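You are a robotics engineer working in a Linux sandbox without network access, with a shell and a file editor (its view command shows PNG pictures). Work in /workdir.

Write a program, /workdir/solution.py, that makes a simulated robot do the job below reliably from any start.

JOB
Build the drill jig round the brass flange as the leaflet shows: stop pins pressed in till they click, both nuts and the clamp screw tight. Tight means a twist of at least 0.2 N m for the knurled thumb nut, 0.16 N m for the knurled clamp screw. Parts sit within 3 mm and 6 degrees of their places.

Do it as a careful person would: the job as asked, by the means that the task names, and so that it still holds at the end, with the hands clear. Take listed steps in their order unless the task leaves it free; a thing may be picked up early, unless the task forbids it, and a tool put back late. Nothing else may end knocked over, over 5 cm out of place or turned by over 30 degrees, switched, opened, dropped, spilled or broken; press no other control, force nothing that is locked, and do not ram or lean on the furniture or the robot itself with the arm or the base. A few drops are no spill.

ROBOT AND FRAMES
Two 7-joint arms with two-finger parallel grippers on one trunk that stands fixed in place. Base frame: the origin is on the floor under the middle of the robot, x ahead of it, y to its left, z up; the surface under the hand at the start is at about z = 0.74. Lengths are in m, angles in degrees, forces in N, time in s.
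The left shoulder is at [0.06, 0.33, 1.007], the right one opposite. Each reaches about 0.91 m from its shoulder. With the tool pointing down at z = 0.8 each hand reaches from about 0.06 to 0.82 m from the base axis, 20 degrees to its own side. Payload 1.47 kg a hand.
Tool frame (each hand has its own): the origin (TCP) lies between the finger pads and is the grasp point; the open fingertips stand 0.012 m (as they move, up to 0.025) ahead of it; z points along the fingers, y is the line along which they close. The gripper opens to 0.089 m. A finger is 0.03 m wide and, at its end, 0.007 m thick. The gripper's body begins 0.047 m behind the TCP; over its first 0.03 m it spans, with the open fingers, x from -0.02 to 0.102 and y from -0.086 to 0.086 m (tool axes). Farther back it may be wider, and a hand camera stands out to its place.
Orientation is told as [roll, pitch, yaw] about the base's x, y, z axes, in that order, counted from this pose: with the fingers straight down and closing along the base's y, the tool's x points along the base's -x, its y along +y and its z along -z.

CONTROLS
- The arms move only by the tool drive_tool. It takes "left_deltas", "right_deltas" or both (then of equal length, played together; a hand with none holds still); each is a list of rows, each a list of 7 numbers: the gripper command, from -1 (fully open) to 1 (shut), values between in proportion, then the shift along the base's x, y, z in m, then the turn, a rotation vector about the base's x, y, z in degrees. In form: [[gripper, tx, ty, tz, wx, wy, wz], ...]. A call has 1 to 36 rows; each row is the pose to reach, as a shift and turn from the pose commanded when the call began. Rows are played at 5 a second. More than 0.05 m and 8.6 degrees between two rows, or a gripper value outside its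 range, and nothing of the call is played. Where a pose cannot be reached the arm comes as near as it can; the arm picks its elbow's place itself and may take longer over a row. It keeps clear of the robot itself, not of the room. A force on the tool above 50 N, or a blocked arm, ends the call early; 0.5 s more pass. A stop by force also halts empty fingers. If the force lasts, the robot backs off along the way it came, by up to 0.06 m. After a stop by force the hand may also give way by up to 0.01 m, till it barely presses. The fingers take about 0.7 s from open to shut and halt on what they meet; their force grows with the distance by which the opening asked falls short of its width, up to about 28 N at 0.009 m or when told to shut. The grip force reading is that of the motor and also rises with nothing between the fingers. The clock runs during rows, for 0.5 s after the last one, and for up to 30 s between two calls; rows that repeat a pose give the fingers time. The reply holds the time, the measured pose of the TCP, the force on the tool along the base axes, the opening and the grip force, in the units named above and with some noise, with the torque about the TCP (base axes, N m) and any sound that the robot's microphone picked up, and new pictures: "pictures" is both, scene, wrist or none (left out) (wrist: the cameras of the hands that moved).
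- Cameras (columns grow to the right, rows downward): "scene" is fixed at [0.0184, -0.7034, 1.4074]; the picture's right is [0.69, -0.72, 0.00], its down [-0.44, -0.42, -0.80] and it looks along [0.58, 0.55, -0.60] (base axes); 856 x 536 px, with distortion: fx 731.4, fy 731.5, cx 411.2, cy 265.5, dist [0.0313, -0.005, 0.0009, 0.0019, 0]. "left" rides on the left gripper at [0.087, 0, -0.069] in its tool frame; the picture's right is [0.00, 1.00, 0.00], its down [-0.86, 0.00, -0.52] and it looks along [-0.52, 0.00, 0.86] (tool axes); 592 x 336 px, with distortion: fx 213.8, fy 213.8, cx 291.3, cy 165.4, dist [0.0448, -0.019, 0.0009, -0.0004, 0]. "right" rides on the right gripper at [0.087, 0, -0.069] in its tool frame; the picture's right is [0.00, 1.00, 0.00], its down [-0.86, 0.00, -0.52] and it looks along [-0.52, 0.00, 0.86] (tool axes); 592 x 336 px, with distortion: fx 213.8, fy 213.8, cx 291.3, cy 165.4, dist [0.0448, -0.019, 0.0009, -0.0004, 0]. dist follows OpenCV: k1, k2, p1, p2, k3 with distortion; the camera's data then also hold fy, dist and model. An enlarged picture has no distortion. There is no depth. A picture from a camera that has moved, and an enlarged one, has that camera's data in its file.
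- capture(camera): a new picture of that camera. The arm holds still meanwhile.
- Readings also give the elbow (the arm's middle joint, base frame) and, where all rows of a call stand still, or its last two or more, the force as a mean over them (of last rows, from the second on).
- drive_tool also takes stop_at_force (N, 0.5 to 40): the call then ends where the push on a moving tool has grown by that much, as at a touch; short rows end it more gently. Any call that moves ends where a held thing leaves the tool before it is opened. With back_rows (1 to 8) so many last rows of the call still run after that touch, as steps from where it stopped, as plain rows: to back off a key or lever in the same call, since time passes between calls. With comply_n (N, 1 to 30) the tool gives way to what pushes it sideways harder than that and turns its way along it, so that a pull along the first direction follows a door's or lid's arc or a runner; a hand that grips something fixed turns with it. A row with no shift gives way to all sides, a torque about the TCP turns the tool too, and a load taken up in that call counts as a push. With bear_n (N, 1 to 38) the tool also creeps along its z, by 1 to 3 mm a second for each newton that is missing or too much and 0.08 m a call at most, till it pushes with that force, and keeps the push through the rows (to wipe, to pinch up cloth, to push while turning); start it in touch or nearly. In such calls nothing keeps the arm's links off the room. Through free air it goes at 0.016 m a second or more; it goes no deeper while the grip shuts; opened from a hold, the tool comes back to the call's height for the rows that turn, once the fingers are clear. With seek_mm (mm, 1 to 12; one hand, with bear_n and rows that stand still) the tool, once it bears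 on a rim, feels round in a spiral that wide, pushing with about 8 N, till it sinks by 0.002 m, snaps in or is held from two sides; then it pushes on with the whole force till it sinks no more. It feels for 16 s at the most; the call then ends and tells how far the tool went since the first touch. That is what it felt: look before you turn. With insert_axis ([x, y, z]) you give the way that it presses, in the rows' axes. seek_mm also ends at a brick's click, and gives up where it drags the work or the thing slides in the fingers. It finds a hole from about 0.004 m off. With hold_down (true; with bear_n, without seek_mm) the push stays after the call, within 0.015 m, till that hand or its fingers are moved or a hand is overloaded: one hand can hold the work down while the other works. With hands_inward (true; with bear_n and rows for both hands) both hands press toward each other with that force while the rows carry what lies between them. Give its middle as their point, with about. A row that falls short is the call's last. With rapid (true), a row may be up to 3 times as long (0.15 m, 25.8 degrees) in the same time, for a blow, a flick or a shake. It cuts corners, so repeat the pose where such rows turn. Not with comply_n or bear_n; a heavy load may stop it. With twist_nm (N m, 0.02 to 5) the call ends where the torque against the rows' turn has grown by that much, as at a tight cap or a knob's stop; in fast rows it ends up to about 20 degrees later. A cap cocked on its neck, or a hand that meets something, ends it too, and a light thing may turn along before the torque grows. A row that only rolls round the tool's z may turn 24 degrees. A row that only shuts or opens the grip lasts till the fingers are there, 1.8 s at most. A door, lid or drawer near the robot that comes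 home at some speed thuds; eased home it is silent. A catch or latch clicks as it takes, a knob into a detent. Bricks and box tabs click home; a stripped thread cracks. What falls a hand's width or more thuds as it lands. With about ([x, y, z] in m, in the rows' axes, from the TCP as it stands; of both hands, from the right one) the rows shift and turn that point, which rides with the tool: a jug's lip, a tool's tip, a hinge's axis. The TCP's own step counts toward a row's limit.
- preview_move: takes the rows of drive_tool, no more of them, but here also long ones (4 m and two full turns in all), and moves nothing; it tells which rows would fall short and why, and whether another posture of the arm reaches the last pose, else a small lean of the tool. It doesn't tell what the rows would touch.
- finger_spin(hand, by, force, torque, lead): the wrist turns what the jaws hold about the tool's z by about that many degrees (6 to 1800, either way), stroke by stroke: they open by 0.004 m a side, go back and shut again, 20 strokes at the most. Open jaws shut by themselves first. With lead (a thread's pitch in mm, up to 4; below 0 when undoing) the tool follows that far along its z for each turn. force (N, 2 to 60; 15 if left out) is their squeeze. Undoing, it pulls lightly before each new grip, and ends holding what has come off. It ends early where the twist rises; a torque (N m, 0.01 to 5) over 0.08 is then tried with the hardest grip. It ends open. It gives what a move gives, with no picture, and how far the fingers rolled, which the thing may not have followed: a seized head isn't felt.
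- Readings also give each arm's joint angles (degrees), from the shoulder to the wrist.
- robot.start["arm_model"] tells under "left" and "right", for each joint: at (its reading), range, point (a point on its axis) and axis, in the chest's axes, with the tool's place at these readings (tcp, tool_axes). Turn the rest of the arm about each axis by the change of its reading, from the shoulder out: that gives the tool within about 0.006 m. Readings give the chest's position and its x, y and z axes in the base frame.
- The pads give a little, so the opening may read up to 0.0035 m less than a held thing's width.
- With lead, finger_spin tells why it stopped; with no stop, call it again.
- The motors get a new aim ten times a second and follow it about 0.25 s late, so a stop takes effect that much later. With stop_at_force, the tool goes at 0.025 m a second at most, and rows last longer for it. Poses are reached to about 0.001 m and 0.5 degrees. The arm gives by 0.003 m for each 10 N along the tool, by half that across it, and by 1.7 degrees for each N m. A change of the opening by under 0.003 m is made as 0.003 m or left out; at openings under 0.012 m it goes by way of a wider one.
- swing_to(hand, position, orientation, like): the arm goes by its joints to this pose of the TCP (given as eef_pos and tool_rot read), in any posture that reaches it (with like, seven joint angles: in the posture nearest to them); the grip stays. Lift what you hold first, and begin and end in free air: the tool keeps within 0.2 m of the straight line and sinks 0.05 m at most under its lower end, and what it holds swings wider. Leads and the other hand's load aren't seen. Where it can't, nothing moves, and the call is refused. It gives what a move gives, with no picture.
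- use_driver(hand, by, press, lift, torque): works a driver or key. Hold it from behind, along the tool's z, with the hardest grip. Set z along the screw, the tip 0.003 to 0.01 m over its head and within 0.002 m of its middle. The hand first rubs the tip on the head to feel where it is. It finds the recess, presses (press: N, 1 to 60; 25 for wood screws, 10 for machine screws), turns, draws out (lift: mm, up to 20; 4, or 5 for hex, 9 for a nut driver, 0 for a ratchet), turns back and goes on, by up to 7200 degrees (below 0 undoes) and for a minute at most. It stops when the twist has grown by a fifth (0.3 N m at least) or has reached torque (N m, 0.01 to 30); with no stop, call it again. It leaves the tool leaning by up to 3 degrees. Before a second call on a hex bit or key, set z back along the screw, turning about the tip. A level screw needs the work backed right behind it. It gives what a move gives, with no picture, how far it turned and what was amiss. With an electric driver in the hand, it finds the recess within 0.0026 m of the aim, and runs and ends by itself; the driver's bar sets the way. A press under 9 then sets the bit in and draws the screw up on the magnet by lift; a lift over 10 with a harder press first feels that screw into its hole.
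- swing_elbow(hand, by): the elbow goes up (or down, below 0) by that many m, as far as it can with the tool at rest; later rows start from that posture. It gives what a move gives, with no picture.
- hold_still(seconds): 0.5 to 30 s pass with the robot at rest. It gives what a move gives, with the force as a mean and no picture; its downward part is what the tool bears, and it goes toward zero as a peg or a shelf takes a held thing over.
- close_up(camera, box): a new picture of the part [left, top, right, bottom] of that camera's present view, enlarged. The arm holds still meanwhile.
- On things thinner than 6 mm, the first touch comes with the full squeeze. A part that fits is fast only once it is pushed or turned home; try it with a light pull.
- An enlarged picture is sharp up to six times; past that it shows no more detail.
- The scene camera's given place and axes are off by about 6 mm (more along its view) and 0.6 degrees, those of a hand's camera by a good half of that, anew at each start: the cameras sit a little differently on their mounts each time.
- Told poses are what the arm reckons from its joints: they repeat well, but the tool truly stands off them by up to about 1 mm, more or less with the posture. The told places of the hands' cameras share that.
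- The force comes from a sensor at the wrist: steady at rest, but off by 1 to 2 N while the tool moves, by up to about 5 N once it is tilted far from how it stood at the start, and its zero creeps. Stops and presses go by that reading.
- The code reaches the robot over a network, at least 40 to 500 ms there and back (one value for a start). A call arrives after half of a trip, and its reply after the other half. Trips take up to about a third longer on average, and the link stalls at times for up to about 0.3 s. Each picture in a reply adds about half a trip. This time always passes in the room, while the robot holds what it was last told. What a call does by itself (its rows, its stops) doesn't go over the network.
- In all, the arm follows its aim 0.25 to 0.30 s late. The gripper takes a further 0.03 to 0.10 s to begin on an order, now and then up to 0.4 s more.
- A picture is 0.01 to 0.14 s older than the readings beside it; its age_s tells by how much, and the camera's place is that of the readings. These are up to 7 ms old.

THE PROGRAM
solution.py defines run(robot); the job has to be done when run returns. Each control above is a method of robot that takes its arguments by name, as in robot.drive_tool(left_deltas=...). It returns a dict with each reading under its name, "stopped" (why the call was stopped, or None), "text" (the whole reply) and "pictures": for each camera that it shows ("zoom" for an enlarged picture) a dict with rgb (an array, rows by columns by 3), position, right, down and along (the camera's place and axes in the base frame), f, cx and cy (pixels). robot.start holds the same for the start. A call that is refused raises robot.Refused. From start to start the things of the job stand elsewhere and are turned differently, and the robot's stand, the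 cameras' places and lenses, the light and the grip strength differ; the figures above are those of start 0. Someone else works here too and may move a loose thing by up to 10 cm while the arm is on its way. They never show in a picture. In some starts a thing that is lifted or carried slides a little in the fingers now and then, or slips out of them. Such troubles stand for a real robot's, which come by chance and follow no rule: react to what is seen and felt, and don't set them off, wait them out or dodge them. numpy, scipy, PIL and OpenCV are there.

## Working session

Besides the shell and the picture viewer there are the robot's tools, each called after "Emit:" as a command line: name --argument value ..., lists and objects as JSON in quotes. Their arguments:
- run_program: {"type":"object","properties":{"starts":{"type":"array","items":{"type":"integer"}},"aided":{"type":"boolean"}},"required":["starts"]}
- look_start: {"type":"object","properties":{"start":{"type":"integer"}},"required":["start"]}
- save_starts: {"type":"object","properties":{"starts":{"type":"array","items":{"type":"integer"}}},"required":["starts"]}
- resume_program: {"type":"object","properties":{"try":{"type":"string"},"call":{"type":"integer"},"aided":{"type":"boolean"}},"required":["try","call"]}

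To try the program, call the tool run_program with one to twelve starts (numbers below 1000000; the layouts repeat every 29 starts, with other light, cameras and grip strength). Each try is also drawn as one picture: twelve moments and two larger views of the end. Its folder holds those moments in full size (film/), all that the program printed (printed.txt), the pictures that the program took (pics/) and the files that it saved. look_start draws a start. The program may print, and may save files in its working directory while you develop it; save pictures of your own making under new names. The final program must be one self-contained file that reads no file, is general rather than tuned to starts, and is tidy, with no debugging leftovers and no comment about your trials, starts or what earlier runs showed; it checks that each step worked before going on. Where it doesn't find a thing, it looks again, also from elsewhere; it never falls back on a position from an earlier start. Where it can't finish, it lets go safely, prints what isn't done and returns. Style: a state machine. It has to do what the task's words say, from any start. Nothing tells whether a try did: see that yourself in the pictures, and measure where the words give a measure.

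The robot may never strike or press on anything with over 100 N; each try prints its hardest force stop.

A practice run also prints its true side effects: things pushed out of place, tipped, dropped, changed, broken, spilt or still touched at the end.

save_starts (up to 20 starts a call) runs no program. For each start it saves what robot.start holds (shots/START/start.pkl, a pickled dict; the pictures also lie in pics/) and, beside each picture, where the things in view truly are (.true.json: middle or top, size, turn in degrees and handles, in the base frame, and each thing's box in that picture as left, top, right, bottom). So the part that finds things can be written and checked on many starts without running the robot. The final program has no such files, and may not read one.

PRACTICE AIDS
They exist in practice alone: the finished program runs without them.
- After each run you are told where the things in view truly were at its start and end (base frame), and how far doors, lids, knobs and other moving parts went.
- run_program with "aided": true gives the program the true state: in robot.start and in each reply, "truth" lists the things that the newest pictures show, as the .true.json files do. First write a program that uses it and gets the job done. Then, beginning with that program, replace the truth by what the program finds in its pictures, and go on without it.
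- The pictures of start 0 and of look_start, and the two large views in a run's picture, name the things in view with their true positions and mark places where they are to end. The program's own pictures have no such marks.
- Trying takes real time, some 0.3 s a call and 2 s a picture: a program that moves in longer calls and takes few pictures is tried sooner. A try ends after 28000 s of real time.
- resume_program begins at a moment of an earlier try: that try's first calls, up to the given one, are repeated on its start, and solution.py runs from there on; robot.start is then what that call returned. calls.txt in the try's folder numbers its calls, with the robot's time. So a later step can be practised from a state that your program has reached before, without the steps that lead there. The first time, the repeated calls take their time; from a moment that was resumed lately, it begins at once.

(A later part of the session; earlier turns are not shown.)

```bash
cd /workdir && cat src/00_head.py src/10_geometry.py src/15_shapes.py
```

```text
"""Builds the drill jig round the brass flange, in the order of the leaflet."""

import contextlib
import functools
import itertools

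import cv2
import numpy as np
from scipy.spatial.transform import Rotation

cv2.setNumThreads(1)

# ---------------------------------------------------------------- poses and solids

MM = 0.001
UP = np.array([0.0, 0.0, 1.0])


def unit(v):
    v = np.asarray(v, float)
    return v / max(np.linalg.norm(v), 1e-12)


def turn(axis, degrees):
    return cv2.Rodrigues(unit(axis) * np.radians(degrees))[0]


def rotvec(rotation):
    return Rotation.from_matrix(rotation).as_rotvec()


def pose(position=(0, 0, 0), rotation=None):
    out = np.eye(4)
    out[:3, 3] = position
    if rotation is not None:
        out[:3, :3] = rotation
    return out


def flat_pose(position, yaw):
    return pose(position, turn(UP, yaw))


def inverse(T):
    return pose(-T[:3, :3].T @ T[:3, 3], T[:3, :3].T)


def apply(T, points):
    return np.asarray(points) @ T[:3, :3].T + T[:3, 3]


def shifted(T, shift):
    return pose(T[:3, 3] + shift, T[:3, :3])


def nudged(T, twist, about):
    """T turned by the rotation vector twist[3:] about a point, then shifted by twist[:3]."""
    R = cv2.Rodrigues(np.asarray(twist[3:], float))[0]
    return pose(R @ (T[:3, 3] - about) + about + twist[:3], R @ T[:3, :3])


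def angle(a, b):
    return float(np.degrees(np.arccos(np.clip(unit(a) @ unit(b), -1, 1))))


def yaw_of(T):
    return float(np.degrees(np.arctan2(T[1, 0], T[0, 0])))


def wrapped(degrees, period=360.0):
    return (degrees + period / 2) % period - period / 2


def frame(z, x):
    """The rotation with this z axis whose x axis lies nearest to x."""
    z = unit(z)
    y = np.cross(z, x)
    y = unit(y if np.linalg.norm(y) > 1e-6 else np.cross(z, [0.3, 0.9, 0.1]))
    return np.column_stack([np.cross(y, z), y, z])


class Solid:
    """An upright cylinder (half = 0, 0) or a box with rounded corners, in its shape's frame."""

    def __init__(self, at, half, radius, low, high):
        self.at, self.half = np.array(at, float), np.array(half, float)
        self.radius, self.low, self.high = radius, low, high

    def skin(self, step):
        """Points that cover the solid, about a step apart."""
        cores, normals, _ = contour(self.half, self.radius, step, max(1, int(1.6 * self.radius / step)))
        ring = cores + self.radius * normals
        levels = np.linspace(self.low, self.high, int((self.high - self.low) / step) + 2)
        layers = [(ring, z) for z in levels]
        for scale in np.arange(0, 1, step / (self.half.min() + self.radius)):
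            layers += [(ring[::2] * scale, self.low), (ring[::2] * scale, self.high)]
        return np.vstack([np.column_stack([xy + self.at, np.full(len(xy), z)]) for xy, z in layers])

    def corners(self, grow):
        """Points whose hull is the solid."""
        cores, normals, _ = contour(self.half, self.radius, np.inf, 3)
        ring = cores + (self.radius + grow) * normals + self.at
        return np.vstack([np.column_stack([ring, np.full(len(ring), z)]) for z in (self.low - grow, self.high + grow)])

    def entry(self, origin, rays, grow=0.0):
        """Where origin + t * ray first enters the solid; infinite for a miss."""
        rays = np.where(np.abs(rays) < 1e-12, 1e-12, rays)
        o = origin[:2] - self.at
        a, b = (self.low - grow - origin[2]) / rays[:, 2], (self.high + grow - origin[2]) / rays[:, 2]
        near, far = np.minimum(a, b), np.maximum(a, b)
        if self.half.any():
            half = self.half + self.radius + grow
            a, b = (-half - o) / rays[:, :2], (half - o) / rays[:, :2]
            near, far = np.maximum(near, np.minimum(a, b).max(1)), np.minimum(far, np.maximum(a, b).min(1))
        else:
            square = (rays[:, :2] ** 2).sum(1)
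            middle = -(rays[:, :2] @ o) / square
            spread = middle ** 2 - (o @ o - (self.radius + grow) ** 2) / square
            root = np.sqrt(np.maximum(spread, 0))
            near = np.maximum(near, middle - root)
            far = np.where(spread > 0, np.minimum(far, middle + root), -np.inf)
        return np.where((near < far) & (near > 0), near, np.inf)


def contour(half, radius, step, arc):
    """Points round a rounded rectangle: their cores, their outward normals and the lengths they stand for."""
    cores, normals, lengths = [], [], []
    for quarter, signs in enumerate([(1, 1), (-1, 1), (-1, -1), (1, -1)]):
        corner = np.array(half, float) * signs
        for a in (quarter + (np.arange(arc) + 0.5) / arc) * np.pi / 2:
            cores.append(corner)
            normals.append((np.cos(a), np.sin(a)))
            lengths.append(radius * np.pi / 2 / arc)
        a = (quarter + 1) * np.pi / 2
        span = 2 * half[quarter % 2]
        count = int(np.ceil(span / step))
        for k in range(count):
            cores.append(corner + np.array([-np.sin(a), np.cos(a)]) * span * (k + 0.5) / count)
            normals.append((np.cos(a), np.sin(a)))
            lengths.append(span / count)
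    return np.array(cores), np.array(normals), np.array(lengths)


class Shape:
    """A thing's edges, as sample points with the faces on both sides, and the solids that fill it.

    It is described in mm, with z up from the middle of its foot.
    """

    def __init__(self, step=2.0):
        self.step, self.solids, self.rows = step, [], []

    def add_edge(self, points, tangents, face_a, face_b, smooth):
        count = len(points)
        columns = [np.broadcast_to(v, (count, 3)) for v in (np.asarray(points) * MM, tangents, face_a, face_b)]
        self.rows.append(np.column_stack(columns + [np.full(count, float(smooth))]))

    def add_ring(self, radius, z, below, above, half=(0, 0), at=(0, 0)):
        """A level edge between two faces, each given by its normal as (outward, upward)."""
        cores, normals, lengths = contour(half, radius, self.step, max(3, int(1.6 * radius / self.step)))
        keep = lengths > 0.25 * self.step if any(half) else lengths > 0
        cores, normals = cores[keep], normals[keep]
        ones = np.ones((len(cores), 1))
        self.add_edge(np.hstack([cores + at + radius * normals, z * ones]),
                      np.hstack([-normals[:, 1:], normals[:, :1], 0 * ones]),
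                      np.hstack([below[0] * normals, below[1] * ones]),
                      np.hstack([above[0] * normals, above[1] * ones]), False)

    def body(self, profile, half=(0, 0), at=(0, 0), foot=True):
        """A body swept from (radius, z) corners, listed upward, round a point or round a rectangle."""
        corners = np.array(profile, float)
        steps = np.diff(corners, axis=0)
        faces = [(0, -1)] + [unit((dz, -dr)) for dr, dz in steps] + [(0, 1)]
        for k, (radius, z) in enumerate(corners):
            if foot or k:
                self.add_ring(radius, z, faces[k], faces[k + 1], half, at)
        for k, (dr, dz) in enumerate(steps):
            if dz > 0:
                radius = corners[k:k + 2, 0].min()
                self.solids.append(Solid(np.array(at) * MM, np.array(half) * MM, radius * MM,
                                         corners[k, 1] * MM, corners[k + 1, 1] * MM))
            if dz > 2.5:
                self.add_flank(corners[k], corners[k + 1], faces[k + 1], half, at)
        return self

    def add_flank(self, low, high, face, half, at):
        """The lines along a side, of which a view shows those that form its outline."""
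        sharp = low[0] < 1.0
        arc = 1 if sharp else 6 if any(half) else 24
        count = int(np.ceil((high[1] - low[1]) / self.step))
        radius, z = (low + np.outer((np.arange(count) + 0.5) / count, high - low)).T
        slope = unit(high - low)
        for k in range(4 * arc):
            before, a, after = (k + np.array([0, 0.5, 1])) * np.pi / 2 / arc
            out = np.array([np.cos(a), np.sin(a)])
            points = np.column_stack([np.array(half) * np.sign(out) + at + np.outer(radius, out), z])
            sides = [(face[0] * np.cos(b), face[0] * np.sin(b), face[1]) for b in (before, after)]
            self.add_edge(points, (*(slope[0] * out), slope[1]), *sides, not sharp)

    def mark(self, radius, z, half=(0, 0), at=(0, 0), facing=1):
        """The rim of a hole or a label on a level face."""
        self.add_ring(radius, z, (0, facing), (0, facing), half, at)
        return self

    def hole(self, radius, chamfer, z, half=(0, 0), at=(0, 0)):
        """Both rims of a chamfered hole in a top face."""
        self.add_ring(radius, z - chamfer, (-1, 0), (-0.75, 0.66), half, at)
        return self.mark(radius + chamfer, z, half, at)

    def block(self, at, half, low, high, radius=0.0):
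        """A solid without edges to look for."""
        self.solids.append(Solid(np.array(at) * MM, np.array(half) * MM, radius * MM, low * MM, high * MM))
        return self

    def packed(self):
        self.table = np.array([[*s.at, *s.half, s.radius, s.low, s.high] for s in self.solids]).T[:, :, None]
        x, y, half_x, half_y, radius, low, high = self.table
        self.low = np.array([(x - half_x - radius).min(), (y - half_y - radius).min(), low.min()])
        self.high = np.array([(x + half_x + radius).max(), (y + half_y + radius).max(), high.max()])
        self.middle = (self.low + self.high) / 2
        self.reach = float(np.linalg.norm(self.high - self.middle))
        self.round = not self.table[:4].any()
        return self

    def done(self):
        self.packed()
        self.skin = np.vstack([solid.skin(2 * self.step * MM) for solid in self.solids])
        rows = np.vstack(self.rows)
        self.points, self.tangents, self.face_a, self.face_b = (rows[:, k:k + 3] for k in (0, 3, 6, 9))
        self.smooth = rows[:, 12] > 0
        self.sunk = np.maximum(-self.distance(self.points), 0)
        return self

    def distance(self, points):
        x, y, half_x, half_y, radius, low, high = self.table
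        qx, qy = np.abs(points[:, 0] - x) - half_x, np.abs(points[:, 1] - y) - half_y
        side = np.hypot(np.maximum(qx, 0), np.maximum(qy, 0)) + np.minimum(np.maximum(qx, qy), 0) - radius
        cap = np.maximum(low - points[:, 2], points[:, 2] - high)
        return (np.hypot(np.maximum(side, 0), np.maximum(cap, 0)) + np.minimum(np.maximum(side, cap), 0)).min(0)

    def entry(self, origin, rays, grow=0.0):
        return np.min([solid.entry(origin, rays, grow) for solid in self.solids], axis=0)

    def seen_from(self, eye):
        """The indices of the edge samples that show from a point in the shape's frame."""
        rays = self.points - eye
        a, b = (rays * self.face_a).sum(1) < 0, (rays * self.face_b).sum(1) < 0
        index = np.flatnonzero(np.where(self.smooth, a != b, a | b))
        allowance = 2.5 * self.sunk[index] / np.linalg.norm(rays[index], axis=1)
        return index[self.entry(eye, rays[index], -0.3 * MM) + allowance > 1]


class Thing:
    """A shape somewhere in the room."""

    def __init__(self, kind, T, shape=None, score=0.0):
        self.kind, self.T, self.score = kind, np.array(T), score
        self.shape = shape or SHAPES[kind]

    @property
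    def middle(self):
        return apply(self.T, self.shape.middle)

    @property
    def axis(self):
        return self.T[:3, 2]

    def at(self, T):
        return Thing(self.kind, T, self.shape, self.score)

    @property
    def skin(self):
        return apply(self.T, self.shape.skin)

    def gap(self, points, enough):
        """The least distance of the points from the thing, or `enough` if it is larger."""
        local = apply(inverse(self.T), points)
        local = local[((local > self.shape.low - enough) & (local < self.shape.high + enough)).all(1)]
        return min(enough, self.shape.distance(local).min()) if len(local) else enough

    def entry(self, origin, rays, grow=0.0):
        return self.shape.entry(apply(inverse(self.T), origin), rays @ self.T[:3, :3], grow)

# ---------------------------------------------------------------- the kit and the hand

TABLE = 0.74
FULL_OPENING = 0.089


def base_shape():
    shape = Shape().body([(4.5, 0), (4.5, 17.6), (4.1, 18)], (80.5, 45.5))
    shape.mark(0, 18.3, (78, 4.85), (0, -42)).hole(6.3, 0.8, 18)
    for side in (-1, 1):
        shape.hole(0, 0.8, 18, (20.5, 5.5), (0, 19.55 * side)).hole(4.15, 0.8, 18, at=(20 * side, 34.9))
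        shape.body([(4, 18), (4, 72)], at=(66 * side, 0), foot=False).mark(3, 80, at=(66 * side, 0))
        shape.block((66 * side, 0), (0, 0), 72, 80, radius=3.9)
    return shape.done()


def plate_shape():
    shape = Shape().body([(5, 0), (5, 10)], (75, 23)).hole(4.2, 0.8, 10)
    for side in (-1, 1):
        shape.hole(4.5, 0.8, 10, at=(66 * side, 0))
        shape.hole(7.8, 0.8, 10, at=(26 * side, 13)).hole(7.8, 0.8, 10, at=(26 * side, -13))
    return shape.done()


def board(half_width, height):
    return Shape(6.0).body([(5, 0), (5, height)], (140, half_width - 5))


def rack_shape():
    """The rack of another job, with its dies and upright tools, and the box beyond it."""
    shape = board(50, 26).mark(22.5, 42, at=(-55, 0)).block((-72, 0), (20, 0), 26, 44, radius=25)
    for x, heights in ((3, (76, 80)), (60, (80, 113)), (118, (137, 121))):
        for y, height in zip((-26, 26), heights):
            shape.block((x, y), (0, 0), 26, height, radius=11)
    return shape.block((0, 170), (145, 82), 0, 45).done()


def turned(profile, bore=0.0):
    shape = Shape(1.0).body(profile)
    if bore:
        shape.mark(bore, profile[-1][1]).mark(bore, 0, facing=-1)
    return shape.done()


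SHAPES = {
    'base': base_shape(),
    'low tray': board(60, 18).done(),
    'high tray': board(60, 22).done(),
    'rack': rack_shape(),
    'leaflet': Shape().block((149, 0), (149, 212), -90, 2).packed(),
    'rest': Shape().block((0, 0), (58, 32), -16, 0).packed(),
    'bar': Shape(1.0).body([(0.3, 0), (0.3, 16)], (19.7, 4.7)).done(),
    'spigot': turned([(4.9, 0), (5.9, 1), (5.9, 10), (12, 10), (12, 27.5), (9.5, 30)]),
    'pin': turned([(2.9, 0), (3.9, 1), (3.9, 10), (6, 10), (6, 36.5), (4.5, 38)]),
    'flange': Shape().body([(5, 0), (5, 15.5), (4.5, 16)], (35, 23)).hole(12.5, 1, 16).done(),
    'pad': turned([(12, 0), (12, 5), (16, 5), (16, 13), (15, 14)]),
    'pillar': turned([(10, 0), (10, 39.6), (9.6, 40)], 4.3),
    'plate': plate_shape(),
    'washer': turned([(11.85, 0), (11.85, 4)], 4.4),
    'nut': turned([(8, 0), (8, 10), (14, 10), (14, 20)]),
    'bush': turned([(6.2, 0), (7.5, 1.3), (7.5, 18), (10.5, 18), (10.5, 27.2), (9.7, 28)], 5.5),
    'screw': turned([(2.8, 0), (3.8, 1.3), (3.8, 13), (7, 13), (7, 26), (14, 26), (14, 36)]),
}


def leaflet_at(foot):
    """A leaflet that leans back from the middle of its foot."""
    return Thing('leaflet', foot @ pose(rotation=turn((0, 1, 0), -58)))


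def fingertip(opening):
    """How far the fingertips stand ahead of the TCP; they swing on links of 55 mm."""
    return np.sqrt(0.055 ** 2 - (opening / 2 - 0.009) ** 2) - 0.030


@functools.lru_cache(maxsize=None)
def hand_of_opening(millimetres):
    pad, tip = millimetres / 2, fingertip(millimetres * MM) / MM
    shape = Shape()
    for side in (-1, 1):
        for half_x, inner, outer, root, end in [(16.3, 0, 7, 40, 0), (6.5, 7, 12.5, 40, 9.5), (14, 3, 17, 46, 40),
                                                (14, 0, 23, 53, 46), (14, -4, 32, 61, 53), (8, -8, 44, 84, 61)]:
            shape.block((0, side * (pad + (inner + outer) / 2)), (half_x, (outer - inner) / 2), tip - root, tip - end)
    shape.block((0, 0), (14, 42), -75, -48, radius=10).block((0, 0), (14, 34), -150, -75, radius=20)
    shape.block((-42, 0), (13, 22), -130, -78).block((92, 0), (20, 16), -100, -64).block((55, 0), (25, 6), -125, -90)
    shape.block((0, 0), (0, 0), -280, -150, radius=48)
    shape.skin = np.vstack([solid.skin(3 * MM if solid.high > -0.04 else 9 * MM) for solid in shape.solids])
    return shape.packed()


def hand_at(tool, opening):
    return Thing('hand', tool, hand_of_opening(int(round(opening / MM))))


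# How each kind can rest on a level surface: the turns (axis, degrees) from standing upright.
X_AXIS, Y_AXIS = (1, 0, 0), (0, 1, 0)
RESTS = {
    'base': [(UP, 0)],
    'bar': [(UP, 0), (X_AXIS, 90), (Y_AXIS, 90)],
    'spigot': [(UP, 0), (Y_AXIS, 90), (Y_AXIS, 180)],
    'pin': [(Y_AXIS, 90), (UP, 0), (Y_AXIS, 180)],
    'flange': [(UP, 0), (X_AXIS, 90)],
    'pad': [(UP, 0), (Y_AXIS, 180)],
    'pillar': [(UP, 0), (Y_AXIS, 90)],
    'plate': [(UP, 0)],
    'washer': [(UP, 0)],
    'nut': [(UP, 0), (Y_AXIS, 180), (Y_AXIS, 59)],
    'bush': [(UP, 0), (Y_AXIS, 80), (Y_AXIS, 180)],
    'screw': [(Y_AXIS, 90), (Y_AXIS, 69), (Y_AXIS, 180)],
}
REVERSIBLE = {'bar', 'flange', 'pillar', 'washer'}


def stood_on(thing, level):
    return thing.at(shifted(thing.T, (level - thing.skin[:, 2].min()) * UP))


def resting(part, place, level, yaw):
    """The part laid on a level surface in the rest that is nearest to how it lies now, then turned by a yaw."""
    up = part.T[2, :3]
    rests = [turn(*rest)[2] for rest in RESTS[part.kind]]
    if part.shape.round:
        rests = [np.array([*(np.hypot(*rest[:2]) * unit(up[:2] + 1e-9)), rest[2]]) for rest in rests]
    if part.kind in ('bar', 'flange'):
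        rests += [-rest for rest in rests]
    rest = part.T[:3, :3] @ max(rests, key=lambda rest: rest @ up)
    R = turn(UP, yaw) @ turn(np.cross(rest, UP), angle(rest, UP)) @ part.T[:3, :3]
    return stood_on(part.at(pose((*place, 0) - R @ part.shape.middle, R)), level)
```

```bash
cd /workdir && cat src/20_vision.py
```

```text
# ---------------------------------------------------------------- measuring things in pictures

class View:
    """An enlarged picture of a hand's camera, which sits a little off the place that is told."""

    def __init__(self, picture, corrections, side, hand):
        self.rgb, self.f = picture['rgb'], float(picture['f'])
        self.centre = np.array([picture['cx'], picture['cy']], float)
        self.size = np.array(self.rgb.shape[1::-1])
        u, _, v = np.linalg.svd(np.column_stack([picture['right'], picture['down'], picture['along']]))
        self.told = pose(picture['position'], u @ v)
        self.corrections, self.side, self.hand = corrections, side, hand
        self.smoothed = cv2.GaussianBlur(np.sqrt(self.rgb.astype(np.float32) + 4), (0, 0), 0.7)

    @property
    def camera(self):
        return self.told @ self.corrections[self.side]

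    def project(self, points):
        local = apply(inverse(self.camera), points)
        return local[..., :2] / np.maximum(local[..., 2:], 1e-6) * self.f + self.centre

    def rays(self, pixels):
        flat = (np.asarray(pixels, float) - self.centre) / self.f
        return np.concatenate([flat, np.ones_like(flat[..., :1])], axis=-1) @ self.camera[:3, :3].T

    def on_level(self, pixels, z):
        eye, rays = self.camera[:3, 3], self.rays(pixels)
        return eye + rays * (z - eye[2]) / np.minimum(rays[..., 2:], -1e-3)

    def scale(self, point):
        """Pixels for each metre at a point."""
        return self.f / max(apply(inverse(self.camera), point)[2], 0.02)

    def holds(self, pixels, margin=0.0):
        return ((pixels >= margin) & (pixels <= self.size - 1 - margin)).all(-1)

    def sees(self, thing):
        return self.holds(self.project(thing.middle), -0.6 * thing.shape.reach * self.scale(thing.middle))

    def unblocked(self, points, blockers):
        eye = self.camera[:3, 3]
        free = np.ones(len(points), bool)
        if len(points):
            rays = points - eye
            line = unit(rays.mean(0))
            width = np.linalg.norm(np.cross(rays, line), axis=1).max()
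            for other in blockers:
                if np.linalg.norm(np.cross(other.middle - eye, line)) < other.shape.reach + width:
                    free &= other.entry(eye, rays, -0.3 * MM) > 1
            if (apply(inverse(self.hand.T), eye + 0.12 * line)[0] < 0.03 + width):
                free &= self.hand.entry(eye, rays, 0.3 * MM) > 1
        return free

    def outline(self, thing, blockers=(), margin=3.0):
        """The edge samples of a thing that should show: their indices, pixels and normals in the picture."""
        index = thing.shape.seen_from(apply(inverse(thing.T), self.camera[:3, 3]))
        points = apply(thing.T, thing.shape.points[index])
        pixels = self.project(points)
        keep = self.holds(pixels, margin)
        keep[keep] = self.unblocked(points[keep], blockers)
        index, points, pixels = index[keep], points[keep], pixels[keep]
        along = self.project(points + 1e-4 * thing.shape.tangents[index] @ thing.T[:3, :3].T) - pixels
        along /= np.maximum(np.linalg.norm(along, axis=1, keepdims=True), 1e-9)
        return index, pixels, along @ np.array([[0.0, 1.0], [-1.0, 0.0]])

    def contrast(self, pixels, normals, reach):
        """The change of colour across lines through the pixels, in half-pixel steps out to a reach."""
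        offsets = np.arange(-np.ceil(reach) - 1, np.ceil(reach) + 1.01, 0.5)
        line = pixels[:, None] + offsets[None, :, None] * normals[:, None]
        along = normals[:, None, ::-1] * [1, -1]
        profile = sum(cv2.remap(self.smoothed, (line + k * along).astype(np.float32), None, cv2.INTER_LINEAR,
                                borderMode=cv2.BORDER_REPLICATE) for k in (-2, -1, 0, 1, 2)) / 5
        return offsets[1:-1], np.linalg.norm(profile[:, 2:] - profile[:, :-2], axis=2)


def stitched(tiles):
    """One picture from overlapping enlargements that were taken from the same place."""
    f = tiles[0]['f']
    corners = np.array([[(np.array(corner) - (tile['cx'], tile['cy'])) * f / tile['f']
                         for corner in ((0, 0), np.array(tile['rgb'].shape[1::-1]) - 1)] for tile in tiles])
    low, high = corners[:, 0].min(0), corners[:, 1].max(0)
    size = (high - low).astype(int)
    total = np.zeros((size[1], size[0], 4), np.float32)
    for tile, (first, _) in zip(tiles, corners):
        rows, columns = (np.minimum(np.arange(n), np.arange(n)[::-1]) + 0.01 for n in tile['rgb'].shape[:2])
        weights = np.minimum.outer(rows, columns)[..., None].astype(np.float32)
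        weighted = np.dstack([tile['rgb'] * weights, weights])
        warp = np.column_stack([np.eye(2) * f / tile['f'], first - low])
        total += cv2.warpAffine(weighted, warp, size, borderMode=cv2.BORDER_REPLICATE)
    return dict(tiles[0], rgb=(total[..., :3] / total[..., 3:]).round().astype(np.uint8), cx=-low[0], cy=-low[1])


class Matches:
    """The edges of a picture that lie nearest to the expected edges of a thing, within a reach in metres."""

    def __init__(self, view, thing, reach, blockers=()):
        self.view, self.scale = view, view.scale(thing.middle)
        self.reach = max(2.0, reach * self.scale)
        index, pixels, self.normals = view.outline(thing, blockers)
        self.points, self.count = thing.shape.points[index], len(index)
        self.targets, self.strength = pixels, np.zeros(self.count)
        if self.count:
            offsets, change = view.contrast(pixels, self.normals, self.reach)
            inner = change[:, 1:-1]
            peaks = (inner >= change[:, :-2]) & (inner >= change[:, 2:]) & (inner > 0.12)
            rating = peaks * np.minimum(inner, 1.2) * np.exp(-0.5 * (offsets[1:-1] / (0.6 * self.reach)) ** 2)
            best, rows = rating.argmax(1) + 1, np.arange(self.count)
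            a, b, c = (change[rows, best + k] for k in (-1, 0, 1))
            shift = offsets[best] + np.clip(0.25 * (a - c) / np.minimum(a - 2 * b + c, -1e-6), -0.5, 0.5)
            self.targets = pixels + shift[:, None] * self.normals
            self.strength = np.minimum(b / 0.6, 1.0) * (rating.max(1) > 0)

    def errors(self, T):
        """For a pose: the errors in pixels, their weights, the points, and each error's slope by its point."""
        camera, points = self.view.camera, apply(T, self.points)
        local = apply(inverse(camera), points)
        flat = local[:, :2] / local[:, 2:]
        errors = ((flat * self.view.f + self.view.centre - self.targets) * self.normals).sum(1)
        slopes = np.column_stack([self.normals, -(self.normals * flat).sum(1)]) * self.view.f / local[:, 2:]
        spread = max(0.5, 0.12 * MM * self.scale, self.reach / 5)
        weights = self.strength / (spread ** 2 + errors ** 2) * min(1.0, 60 / max(self.count, 1))
        return errors, weights, points, slopes @ camera[:3, :3].T


def leeway(shifts, turns, axes=np.eye(3)):
    """How firmly a pose is believed, from its spread along three axes in mm and about them in degrees."""
    spread = np.concatenate([np.broadcast_to(shifts, 3) * MM, np.radians(np.broadcast_to(turns, 3))])
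    both = np.kron(np.eye(2), axes)
    return both @ np.diag(spread ** -2.0) @ both.T


def departure(T, expected, shape):
    return np.concatenate([apply(T, shape.middle) - apply(expected, shape.middle),
                           cv2.Rodrigues(T[:3, :3] @ expected[:3, :3].T)[0].ravel()])


def fit(thing, views, reaches, belief, blockers=(), expected=None):
    """The thing moved so that its edges lie on those of the views; the reaches are in mm, coarse to fine."""
    expected = thing.T if expected is None else expected
    views = [view for view in views if view.sees(thing)]
    for reach in reaches:
        matches = [Matches(view, thing, reach * MM, blockers) for view in views]
        for _ in range(3):
            normal, pull = belief.copy(), belief @ departure(thing.T, expected, thing.shape)
            if thing.shape.round:
                normal[3:, 3:] += 1e6 * np.outer(thing.axis, thing.axis)
            for match in matches:
                errors, weights, points, slopes = match.errors(thing.T)
                rows = np.hstack([slopes, np.cross(points - thing.middle, slopes)])
                normal += rows.T @ (rows * weights[:, None])
                pull += rows.T @ (errors * weights)
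            thing = thing.at(nudged(thing.T, -np.linalg.solve(normal, pull), thing.middle))
    thing.score = support(thing, views, blockers)
    return thing


def support(thing, views, blockers=()):
    """The share of a thing's visible edges that the views bear out."""
    found = total = 0.0
    for view in views:
        match = Matches(view, thing, 0.6 * MM, blockers)
        errors = match.errors(thing.T)[0]
        found += (match.strength * np.exp(-0.5 * (errors / max(0.8, 0.25 * MM * match.scale)) ** 2)).sum()
        total += match.count
    return found / (total + 10)


def calibrate(base, views, reaches, settle_base):
    """Corrects the mount of the camera that took the views of the base, which stands flat on the table."""
    corrections, side = views[0].corrections, views[0].side
    firmness = leeway((20, 20, 0.3), (0.05, 0.05, 5)) if settle_base else leeway(1e-3, 1e-3)
    belief = np.zeros((12, 12))
    belief[:6, :6], belief[6:, 6:] = firmness, leeway((2.5, 2.5, 5), 0.4)
    expected = base.T
    for reach in reaches:
        matches = [Matches(view, base, reach * MM) for view in views]
        for _ in range(3):
            mount = corrections[side]
            normal = belief.copy()
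            pull = belief @ np.concatenate([departure(base.T, expected, base.shape), mount[:3, 3], rotvec(mount[:3, :3])])
            for match in matches:
                errors, weights, points, slopes = match.errors(base.T)
                camera = match.view.camera
                local, own = apply(inverse(camera), points), slopes @ camera[:3, :3]
                rows = np.hstack([slopes, np.cross(points - base.middle, slopes), -own, -np.cross(local, own)])
                weighted = rows.T * weights
                # The arm stands a little off its told place in each view, which is allowed for here.
                stray = weighted @ slopes @ np.linalg.inv(weighted[:3] @ slopes + np.eye(3) / (0.3 * MM) ** 2)
                weighted = weighted - stray @ weighted[:3]
                normal += weighted @ rows
                pull += weighted @ errors
            step = -np.linalg.solve(normal, pull)
            base = base.at(nudged(base.T, step[:6], base.middle))
            corrections[side] = mount @ nudged(np.eye(4), step[6:], np.zeros(3))
    base.score = support(base, views)
    return base
```

```bash
cd /workdir && cat src/30_detect.py
```

```text
# ---------------------------------------------------------------- finding things

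STUFF_OF = {'bar': 'steel', 'spigot': 'steel', 'pillar': 'steel', 'nut': 'steel', 'pad': 'steel', 'pin': 'red',
            'bush': 'black', 'washer': 'brass', 'screw': 'brass', 'flange': 'brass', 'plate': 'blue'}
ON_A_TRAY = {'pad': (0, -5), 'washer': (0, 10)}
PLAN_CORNER, PLAN_STEP, PLAN_SIZE = np.array([0.1, -0.75]), 0.0025, (384, 464)
BENCH = np.array([(0.56, -0.2), (0.4, 0.5)])
FACETS = 6


def tones(rgb):
    """Redness, blueness and brightness, as logarithms."""
    red, green, blue = np.moveaxis(np.log(rgb.astype(np.float32) + 4), -1, 0)
    return np.stack([red - green, blue - green, green], axis=-1)


class Palette:
    """Sorts a camera's pixels by stuff. The commonest tone is the table's, which tells the cast and the brightness."""

    def __init__(self, views):
        samples = np.vstack([tones(view.rgb[::4, ::4]).reshape(-1, 3) for view in views])
        self.table = np.median(samples, axis=0)
        for radius in (0.3, 0.2, 0.1, 0.07, 0.07):
            self.table = np.median(samples[np.linalg.norm(samples[:, :2] - self.table[:2], axis=1) < radius], axis=0)
        red, blue, light = (samples - self.table).T
        self.shades, self.wood = np.arange(0, -1.5, -0.15), [0.0]
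        for shade in self.shades[1:]:
            alike = blue[(np.abs(light - shade) < 0.1) & (np.abs(red - 0.02) < 0.06) & (blue < 0.1)]
            self.wood.append(np.clip(np.median(alike) if len(alike) > 200 else -9, self.wood[-1] - 0.1, self.wood[-1]))

    def stuffs(self, view):
        """For each stuff, how much each pixel looks like it, from 0 to 255."""
        red, blue, light = np.moveaxis(tones(cv2.GaussianBlur(view.rgb, (0, 0), 1.0)) - self.table, -1, 0)
        yellow = np.interp(-light, -self.shades, self.wood) - blue

        def over(value, limit, soft):
            return np.clip(0.5 + (value - limit) / soft, 0, 1)

        maps = {
            'steel': over(-np.abs(red + 0.16), -0.09, 0.04) * over(-np.abs(blue - 0.28), -0.13, 0.06) * over(light, -0.85, 0.2),
            'brass': over(yellow, 0.19, 0.1) * over(-np.abs(red - 0.06), -0.06, 0.04) * over(light, -1.3, 0.3),
            'brown': over(red, 0.105, 0.04) * over(-red, -0.5, 0.2),
            'black': over(-light - 2.5 * np.maximum(red, -0.1), 1.05, 0.25) * over(red, -0.7, 0.2),
            'red': over(red, 0.7, 0.3),
            'blue': over(-red, 0.9, 0.3),
        }
        return {name: (255 * likeness).astype(np.uint8) for name, likeness in maps.items()}


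def edge_maps(view):
    """For a few directions across an edge, how clearly such an edge passes near each pixel, from 0 to 255."""
    right, down = (cv2.Sobel(view.smoothed, cv2.CV_32F, *order) / 8 for order in ((1, 0), (0, 1)))
    across = [np.linalg.norm(right * np.cos(a) + down * np.sin(a), axis=2) for a in np.arange(FACETS) * np.pi / FACETS]
    clear = [np.clip((change - across[k - FACETS // 2] - 0.06) / 0.45, 0, 1) for k, change in enumerate(across)]
    return np.stack([(255 * cv2.GaussianBlur(image, (0, 0), 1.0)).astype(np.uint8) for image in clear])


def covered(view, things, grow=0.0):
    """A mask of the pixels that the things cover."""
    mask, lens = np.zeros(view.rgb.shape[:2], np.uint8), inverse(view.camera)
    for thing in things:
        for solid in thing.shape.solids:
            points = apply(thing.T, solid.corners(grow))
            if apply(lens, points)[:, 2].min() > 0.015:
                cv2.fillConvexPoly(mask, cv2.convexHull(view.project(points).clip(-9999, 9999).round().astype(np.int32)), 1)
    return mask > 0


def best_match(patches, yaws):
    """How well a pattern of (plan, weight, middle, half size in mm) fits at best, and its pose on the table."""
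    best, side = (-np.inf, None), int(np.hypot(*PLAN_SIZE))
    for yaw in yaws:
        R = turn(UP, yaw)[:2, :2]
        rating = np.zeros((side, side), np.float32)
        origin = np.array(PLAN_SIZE) / 2 - R @ (side / 2, side / 2)
        for plan, weight, middle, half in patches:
            warp = np.column_stack([R, origin + R @ middle * MM / PLAN_STEP])
            turned_plan = cv2.warpAffine(plan, warp, (side, side), flags=cv2.INTER_LINEAR | cv2.WARP_INVERSE_MAP)
            rating += weight * cv2.blur(turned_plan, [int(v * MM / PLAN_STEP) * 2 + 1 for v in half])
        _, value, _, at = cv2.minMaxLoc(rating)
        if value > best[0]:
            best = (value, flat_pose([*((origin + R @ at) * PLAN_STEP + PLAN_CORNER), TABLE], yaw))
    return best


def stances(kind):
    """The turns in which a kind of part can rest."""
    for rest in RESTS[kind]:
        R = turn(*rest)
        if SHAPES[kind].round and abs(R[2, 2]) > 0.99:
            yield R
        else:
            whole = 180 if kind in REVERSIBLE or kind == 'plate' else 360
            yield from (turn(UP, yaw) @ R for yaw in range(0, whole, 15 if SHAPES[kind].reach < 0.03 else 9))


def showing_stuff(part):
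    """The points of a part that show its stuff; the sides of steel mirror the bench."""
    shape = part.shape
    if STUFF_OF[part.kind] != 'steel':
        return part.skin[::4]
    facing_up = shape.distance(shape.skin + 1.5 * MM * part.T[2, :3])
    return part.skin[facing_up > 0.8 * facing_up.max()]


class Sighting:
    """Views of the bench in which things can be searched for."""

    def __init__(self, views, palettes):
        self.views = views
        self.stuffs = {view: palettes[view.side].stuffs(view) for view in views}
        self.hidden = {view: covered(view, [view.hand], 0.001) for view in views}
        self.edges, self.plan = functools.cache(edge_maps), functools.cache(self.draw_plan)

    # ------------------------------------------------------------ large things

    def draw_plan(self, stuff, height):
        """How much of a stuff the views agree on at a height above the table, as a map from above."""
        total, count = np.zeros((2, *PLAN_SIZE[::-1]), np.float32)
        columns, rows = np.meshgrid(*map(np.arange, PLAN_SIZE))
        for view in self.views:
            local = inverse(view.camera) @ pose([*PLAN_CORNER, TABLE + height])
            lens = np.array([[view.f, 0, view.centre[0]], [0, view.f, view.centre[1]], [0, 0, 1]])
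            warp = lens @ local[:3, [0, 1, 3]] * (PLAN_STEP, PLAN_STEP, 1)
            ahead = warp[2, 0] * columns + warp[2, 1] * rows + warp[2, 2] > 0.02
            for total_of, image in ((count, 255), (total, self.stuffs[view][stuff])):
                image = np.where(self.hidden[view], 0, image).astype(np.float32)
                total_of += ahead * cv2.warpPerspective(image, warp, PLAN_SIZE, flags=cv2.INTER_LINEAR | cv2.WARP_INVERSE_MAP)
        return total / np.maximum(count, 128)

    def flat_fit(self, thing, blockers=()):
        return fit(thing, self.views, (8, 6, 4, 3, 2, 1.5), leeway((9, 9, 0.1), (0.05, 0.05, 5)), blockers)

    def find_base(self):
        steel, stripe = self.plan('steel', 0.018), self.plan('brass', 0.018)
        rating, T = best_match([(stripe, 1, (0, -42), (72, 4)), (steel, 1, (0, 7), (82, 40)),
                                (steel, -1, (0, 0), (105, 70))], range(0, 360, 5))
        return self.flat_fit(Thing('base', T)) if rating > 0.85 else None

    def find_plate(self, leaflets):
        blue = self.plan('blue', 0.026)
        rating, T = best_match([(blue, 1.5, (0, 0), (78, 26)), (blue, -1, (0, 0), (95, 43))], range(0, 180, 4))
        if rating < 0.5:
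            return None
        return max((self.flat_fit(Thing('plate', shifted(T, height * UP)), leaflets) for height in (0, 0.016)),
                   key=lambda plate: plate.score)

    def share(self, stuff, T, at, half, height):
        """How much of a rectangle, given in mm in a frame on the table, shows a stuff at a height."""
        grid = np.array(list(itertools.product(*(np.linspace(a - h, a + h, 15) for a, h in zip(at, half)), [0])))
        u, v = np.clip((apply(T, grid * MM)[:, :2] - PLAN_CORNER) / PLAN_STEP, 0, np.array(PLAN_SIZE) - 1).astype(int).T
        return self.plan(stuff, height)[v, u].mean()

    def identify_board(self, T):
        """The rack is told from a tray by its red and blue gauges, and its near end by its dies."""
        ends = [T, T @ flat_pose((0, 0, 0), 180)]
        T = max(ends, key=lambda end: self.share('steel', end, (-55, 0), (15, 15), 0.042))
        gauges = min(self.share(stuff, T, (3, y), (18, 12), 0.07) for stuff, y in (('red', 26), ('blue', -26)))
        kinds = ['rack'] if gauges > 0.03 else ['low tray', 'high tray']
        return max((self.flat_fit(Thing(kind, T @ pose((x * MM, 0, 0)))) for kind in kinds for x in (-12, 0, 12)),
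                   key=lambda board: board.score)

    def find_boards(self):
        """The brown trays and the tool rack."""
        brown, boards = self.plan('brown', 0.02).copy(), []
        for _ in range(4):
            rating, T = best_match([(brown, 1.5, (0, 0), (142, 54)), (brown, -1, (0, 0), (160, 75))], range(-90, 90, 4))
            if rating < 0.45:
                break
            boards.append(self.identify_board(T))
            ring = apply(T, [(x, y, 0) for x, y in ((0.15, 0.065), (-0.15, 0.065), (-0.15, -0.065), (0.15, -0.065))])
            cv2.fillConvexPoly(brown, ((ring[:, :2] - PLAN_CORNER) / PLAN_STEP).astype(np.int32), 0.0)
        return boards

    def find_leaflet(self):
        """The leaflet of this job, by the straight foot of its pale sheet."""
        pale = np.maximum(self.plan('steel', 0.002), self.plan('blue', 0.002))
        rating, T = best_match([(pale, 1, (8, 0), (5, 208)), (pale, -1, (-10, 0), (5, 230)),
                                (pale, -0.1, (8, 232), (5, 15)), (pale, -0.1, (8, -232), (5, 15))], range(-40, 41, 2))
        return [leaflet_at(T)] if rating > 0.5 else []

    # ------------------------------------------------------------ small parts

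    def blobs(self, stuff, known):
        """The patches of a stuff that the known things don't account for: (area, view, pixel), the largest first."""
        found = []
        for view in self.views:
            mask = (self.stuffs[view][stuff] > 128) & ~self.hidden[view] & ~covered(view, known, 0.0015)
            scale = view.scale(view.on_level(view.size / 2, TABLE)) * MM
            width = np.ones([max(2, int((4 if stuff == 'black' else 2) * scale))] * 2, np.uint8)
            mask = cv2.morphologyEx(mask.astype(np.uint8), cv2.MORPH_OPEN, width)
            _, _, boxes, middles = cv2.connectedComponentsWithStats(mask)
            for (left, top, wide, high, count), pixel in zip(boxes[1:], middles[1:]):
                spot = view.on_level(pixel, TABLE + 0.015)
                area = count / (view.scale(spot) * MM) ** 2
                whole = view.holds(np.array([[left, top], [left + wide, top + high]]), 2).all()
                if 45 < area < (7500 if stuff == 'brass' else 1900) and (np.abs(spot[:2] - BENCH[0]) < BENCH[1]).all():
                    found.append((area * (1 if whole else 0.3), view, pixel))
        return sorted(found, key=lambda blob: -blob[0])

    def placed(self, part, view, pixel, level):
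        """The part stood on a level so that its stuff shows at a pixel."""
        part = stood_on(part, level)
        anchor = showing_stuff(part).mean(0)
        return part.at(shifted(part.T, view.on_level(pixel, anchor[2]) - anchor))

    def slid(self, part):
        """The part slid to where, within 9 mm, the views' edges and stuff bear it out best; scored by that."""
        shifts = np.array([(x, y, 0) for x in np.arange(-9, 9.1, 1.5) for y in np.arange(-9, 9.1, 1.5)]) * MM
        edges, stuff, count, views = np.zeros(len(shifts)), np.zeros(len(shifts)), 0, 0
        surface = showing_stuff(part)
        for view in self.views:
            if view.holds(view.project(part.middle), 4):
                _, pixels, normals = view.outline(part, margin=0)
                every = len(pixels) // 50 + 1
                facets = np.round(np.arctan2(*normals[::every].T[::-1]) * FACETS / np.pi).astype(int) % FACETS
                moves = view.project(part.middle + shifts) - view.project(part.middle)
                spots = [pixels[::every], view.project(surface[::len(surface) // 16 + 1])]
                (u, v), (su, sv) = (np.clip(at + moves[:, None] + 0.5, 0, view.size - 1).astype(int).transpose(2, 0, 1)
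                                    for at in spots)
                if len(pixels):
                    edges += self.edges(view)[facets, v, u].sum(1) * every / 255
                    stuff += self.stuffs[view][STUFF_OF[part.kind]][sv, su].mean(1) / 255
                    count, views = count + len(pixels), views + 1
        rating = edges / (count + 30) * np.sqrt(stuff / max(views, 1))
        return Thing(part.kind, shifted(part.T, shifts[rating.argmax()]), score=rating.max())

    def judged(self, part, known):
        """The part fitted to the views, and scored by its edges and its stuff in each of them."""
        part = fit(part, self.views, (2.5, 2, 1.5, 1), leeway(3, 6), known)
        scores, weights = [0.0], [15]
        for view in self.views:
            count = len(view.outline(part, known)[0]) if view.sees(part) else 0
            if count > 15:
                own = fit(part, [view], (1.5, 1), leeway(0.7, 0.3), known)
                points = showing_stuff(own)
                pixels = view.project(points[view.unblocked(points, known)])
                u, v = pixels[view.holds(pixels)].round().astype(int).T
                stuff = self.stuffs[view][STUFF_OF[part.kind]][v, u].mean() / 255 if len(u) > 3 else 0.5
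                scores.append(own.score * min(1.0, stuff / (0.25 if part.kind == 'screw' else 0.5)))
                weights.append(count)
        part.score = np.average(scores, weights=weights)
        return part

    def identify(self, view, pixel, area, kinds, known):
        """The part that accounts best for a patch."""
        spot, guesses = view.on_level(pixel, TABLE + 0.025), []
        trays = [thing for thing in known if 'tray' in thing.kind and thing.gap(spot[None], 0.03) < 0.022]
        for kind in kinds:
            if area < 4 * (SHAPES[kind].reach / MM) ** 2 and (area > 200 or kind != 'flange'):
                levels = [TABLE] + [TABLE + tray.shape.high[2] + lift * MM for tray in trays for lift in ON_A_TRAY.get(kind, [0])]
                guesses += [self.slid(self.placed(Thing(kind, pose(rotation=R)), view, pixel, level))
                            for R in stances(kind) for level in levels]
        guesses.sort(key=lambda guess: -guess.score)
        if not guesses or guesses[0].score < 0.13:
            return None
        best = max((self.judged(guess, known) for guess in guesses[:4]), key=lambda part: part.score)
        if best.score < 0.62:
            leaning = [self.slid(self.placed(guess.at(pose(rotation=turn(turn(UP, way)[0], lean) @ guess.T[:3, :3])), view, pixel, TABLE))
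                       for guess in guesses[:4] for way in range(0, 360, 45) for lean in (15, 32, 48)]
            leaning.sort(key=lambda guess: -guess.score)
            others = [self.judged(guess, known) for guess in leaning[:3] if guess.score > 0.9 * guesses[0].score]
            best = max([best, *others], key=lambda part: part.score - 0.03 * (part is not best))
        return best

    def candidates(self, kinds, known, least):
        """The parts of these kinds that account for patches among the known things, the likeliest first."""
        found, masked = [], [thing for thing in known if 'tray' not in thing.kind]
        for stuff in ('red', 'black', 'brass', 'steel'):
            alike = [kind for kind in kinds if STUFF_OF[kind] == stuff]
            for area, view, pixel in self.blobs(stuff, masked + found) if alike else []:
                eye, ray = view.camera[:3, 3], view.rays(pixel[None])
                if all(np.isinf(part.entry(eye, ray, 0.002)[0]) for part in found if part.score > 0.5):
                    part = self.identify(view, pixel, area, alike, known + [part for part in found if part.score > 0.5])
                    log('blob', stuff, area, view.on_level(pixel, 0.76), part and (part.kind, round(part.score, 2), part.middle))
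                    if part and part.score > least:
                        found.append(part)
        return sorted(found, key=lambda part: -part.score)

    def find_parts(self, wanted, known, least=0.38):
        """Small parts for a list of kinds. A second pass is for the kinds that the first has left over."""
        wanted, parts = list(wanted), []
        for _ in range(2):
            for part in self.candidates(sorted(set(wanted)), known + parts, least):
                if part.kind in wanted and all(other.gap(part.skin, 0.001) > -0.003 for other in parts):
                    wanted.remove(part.kind)
                    parts.append(part)
        return parts
```

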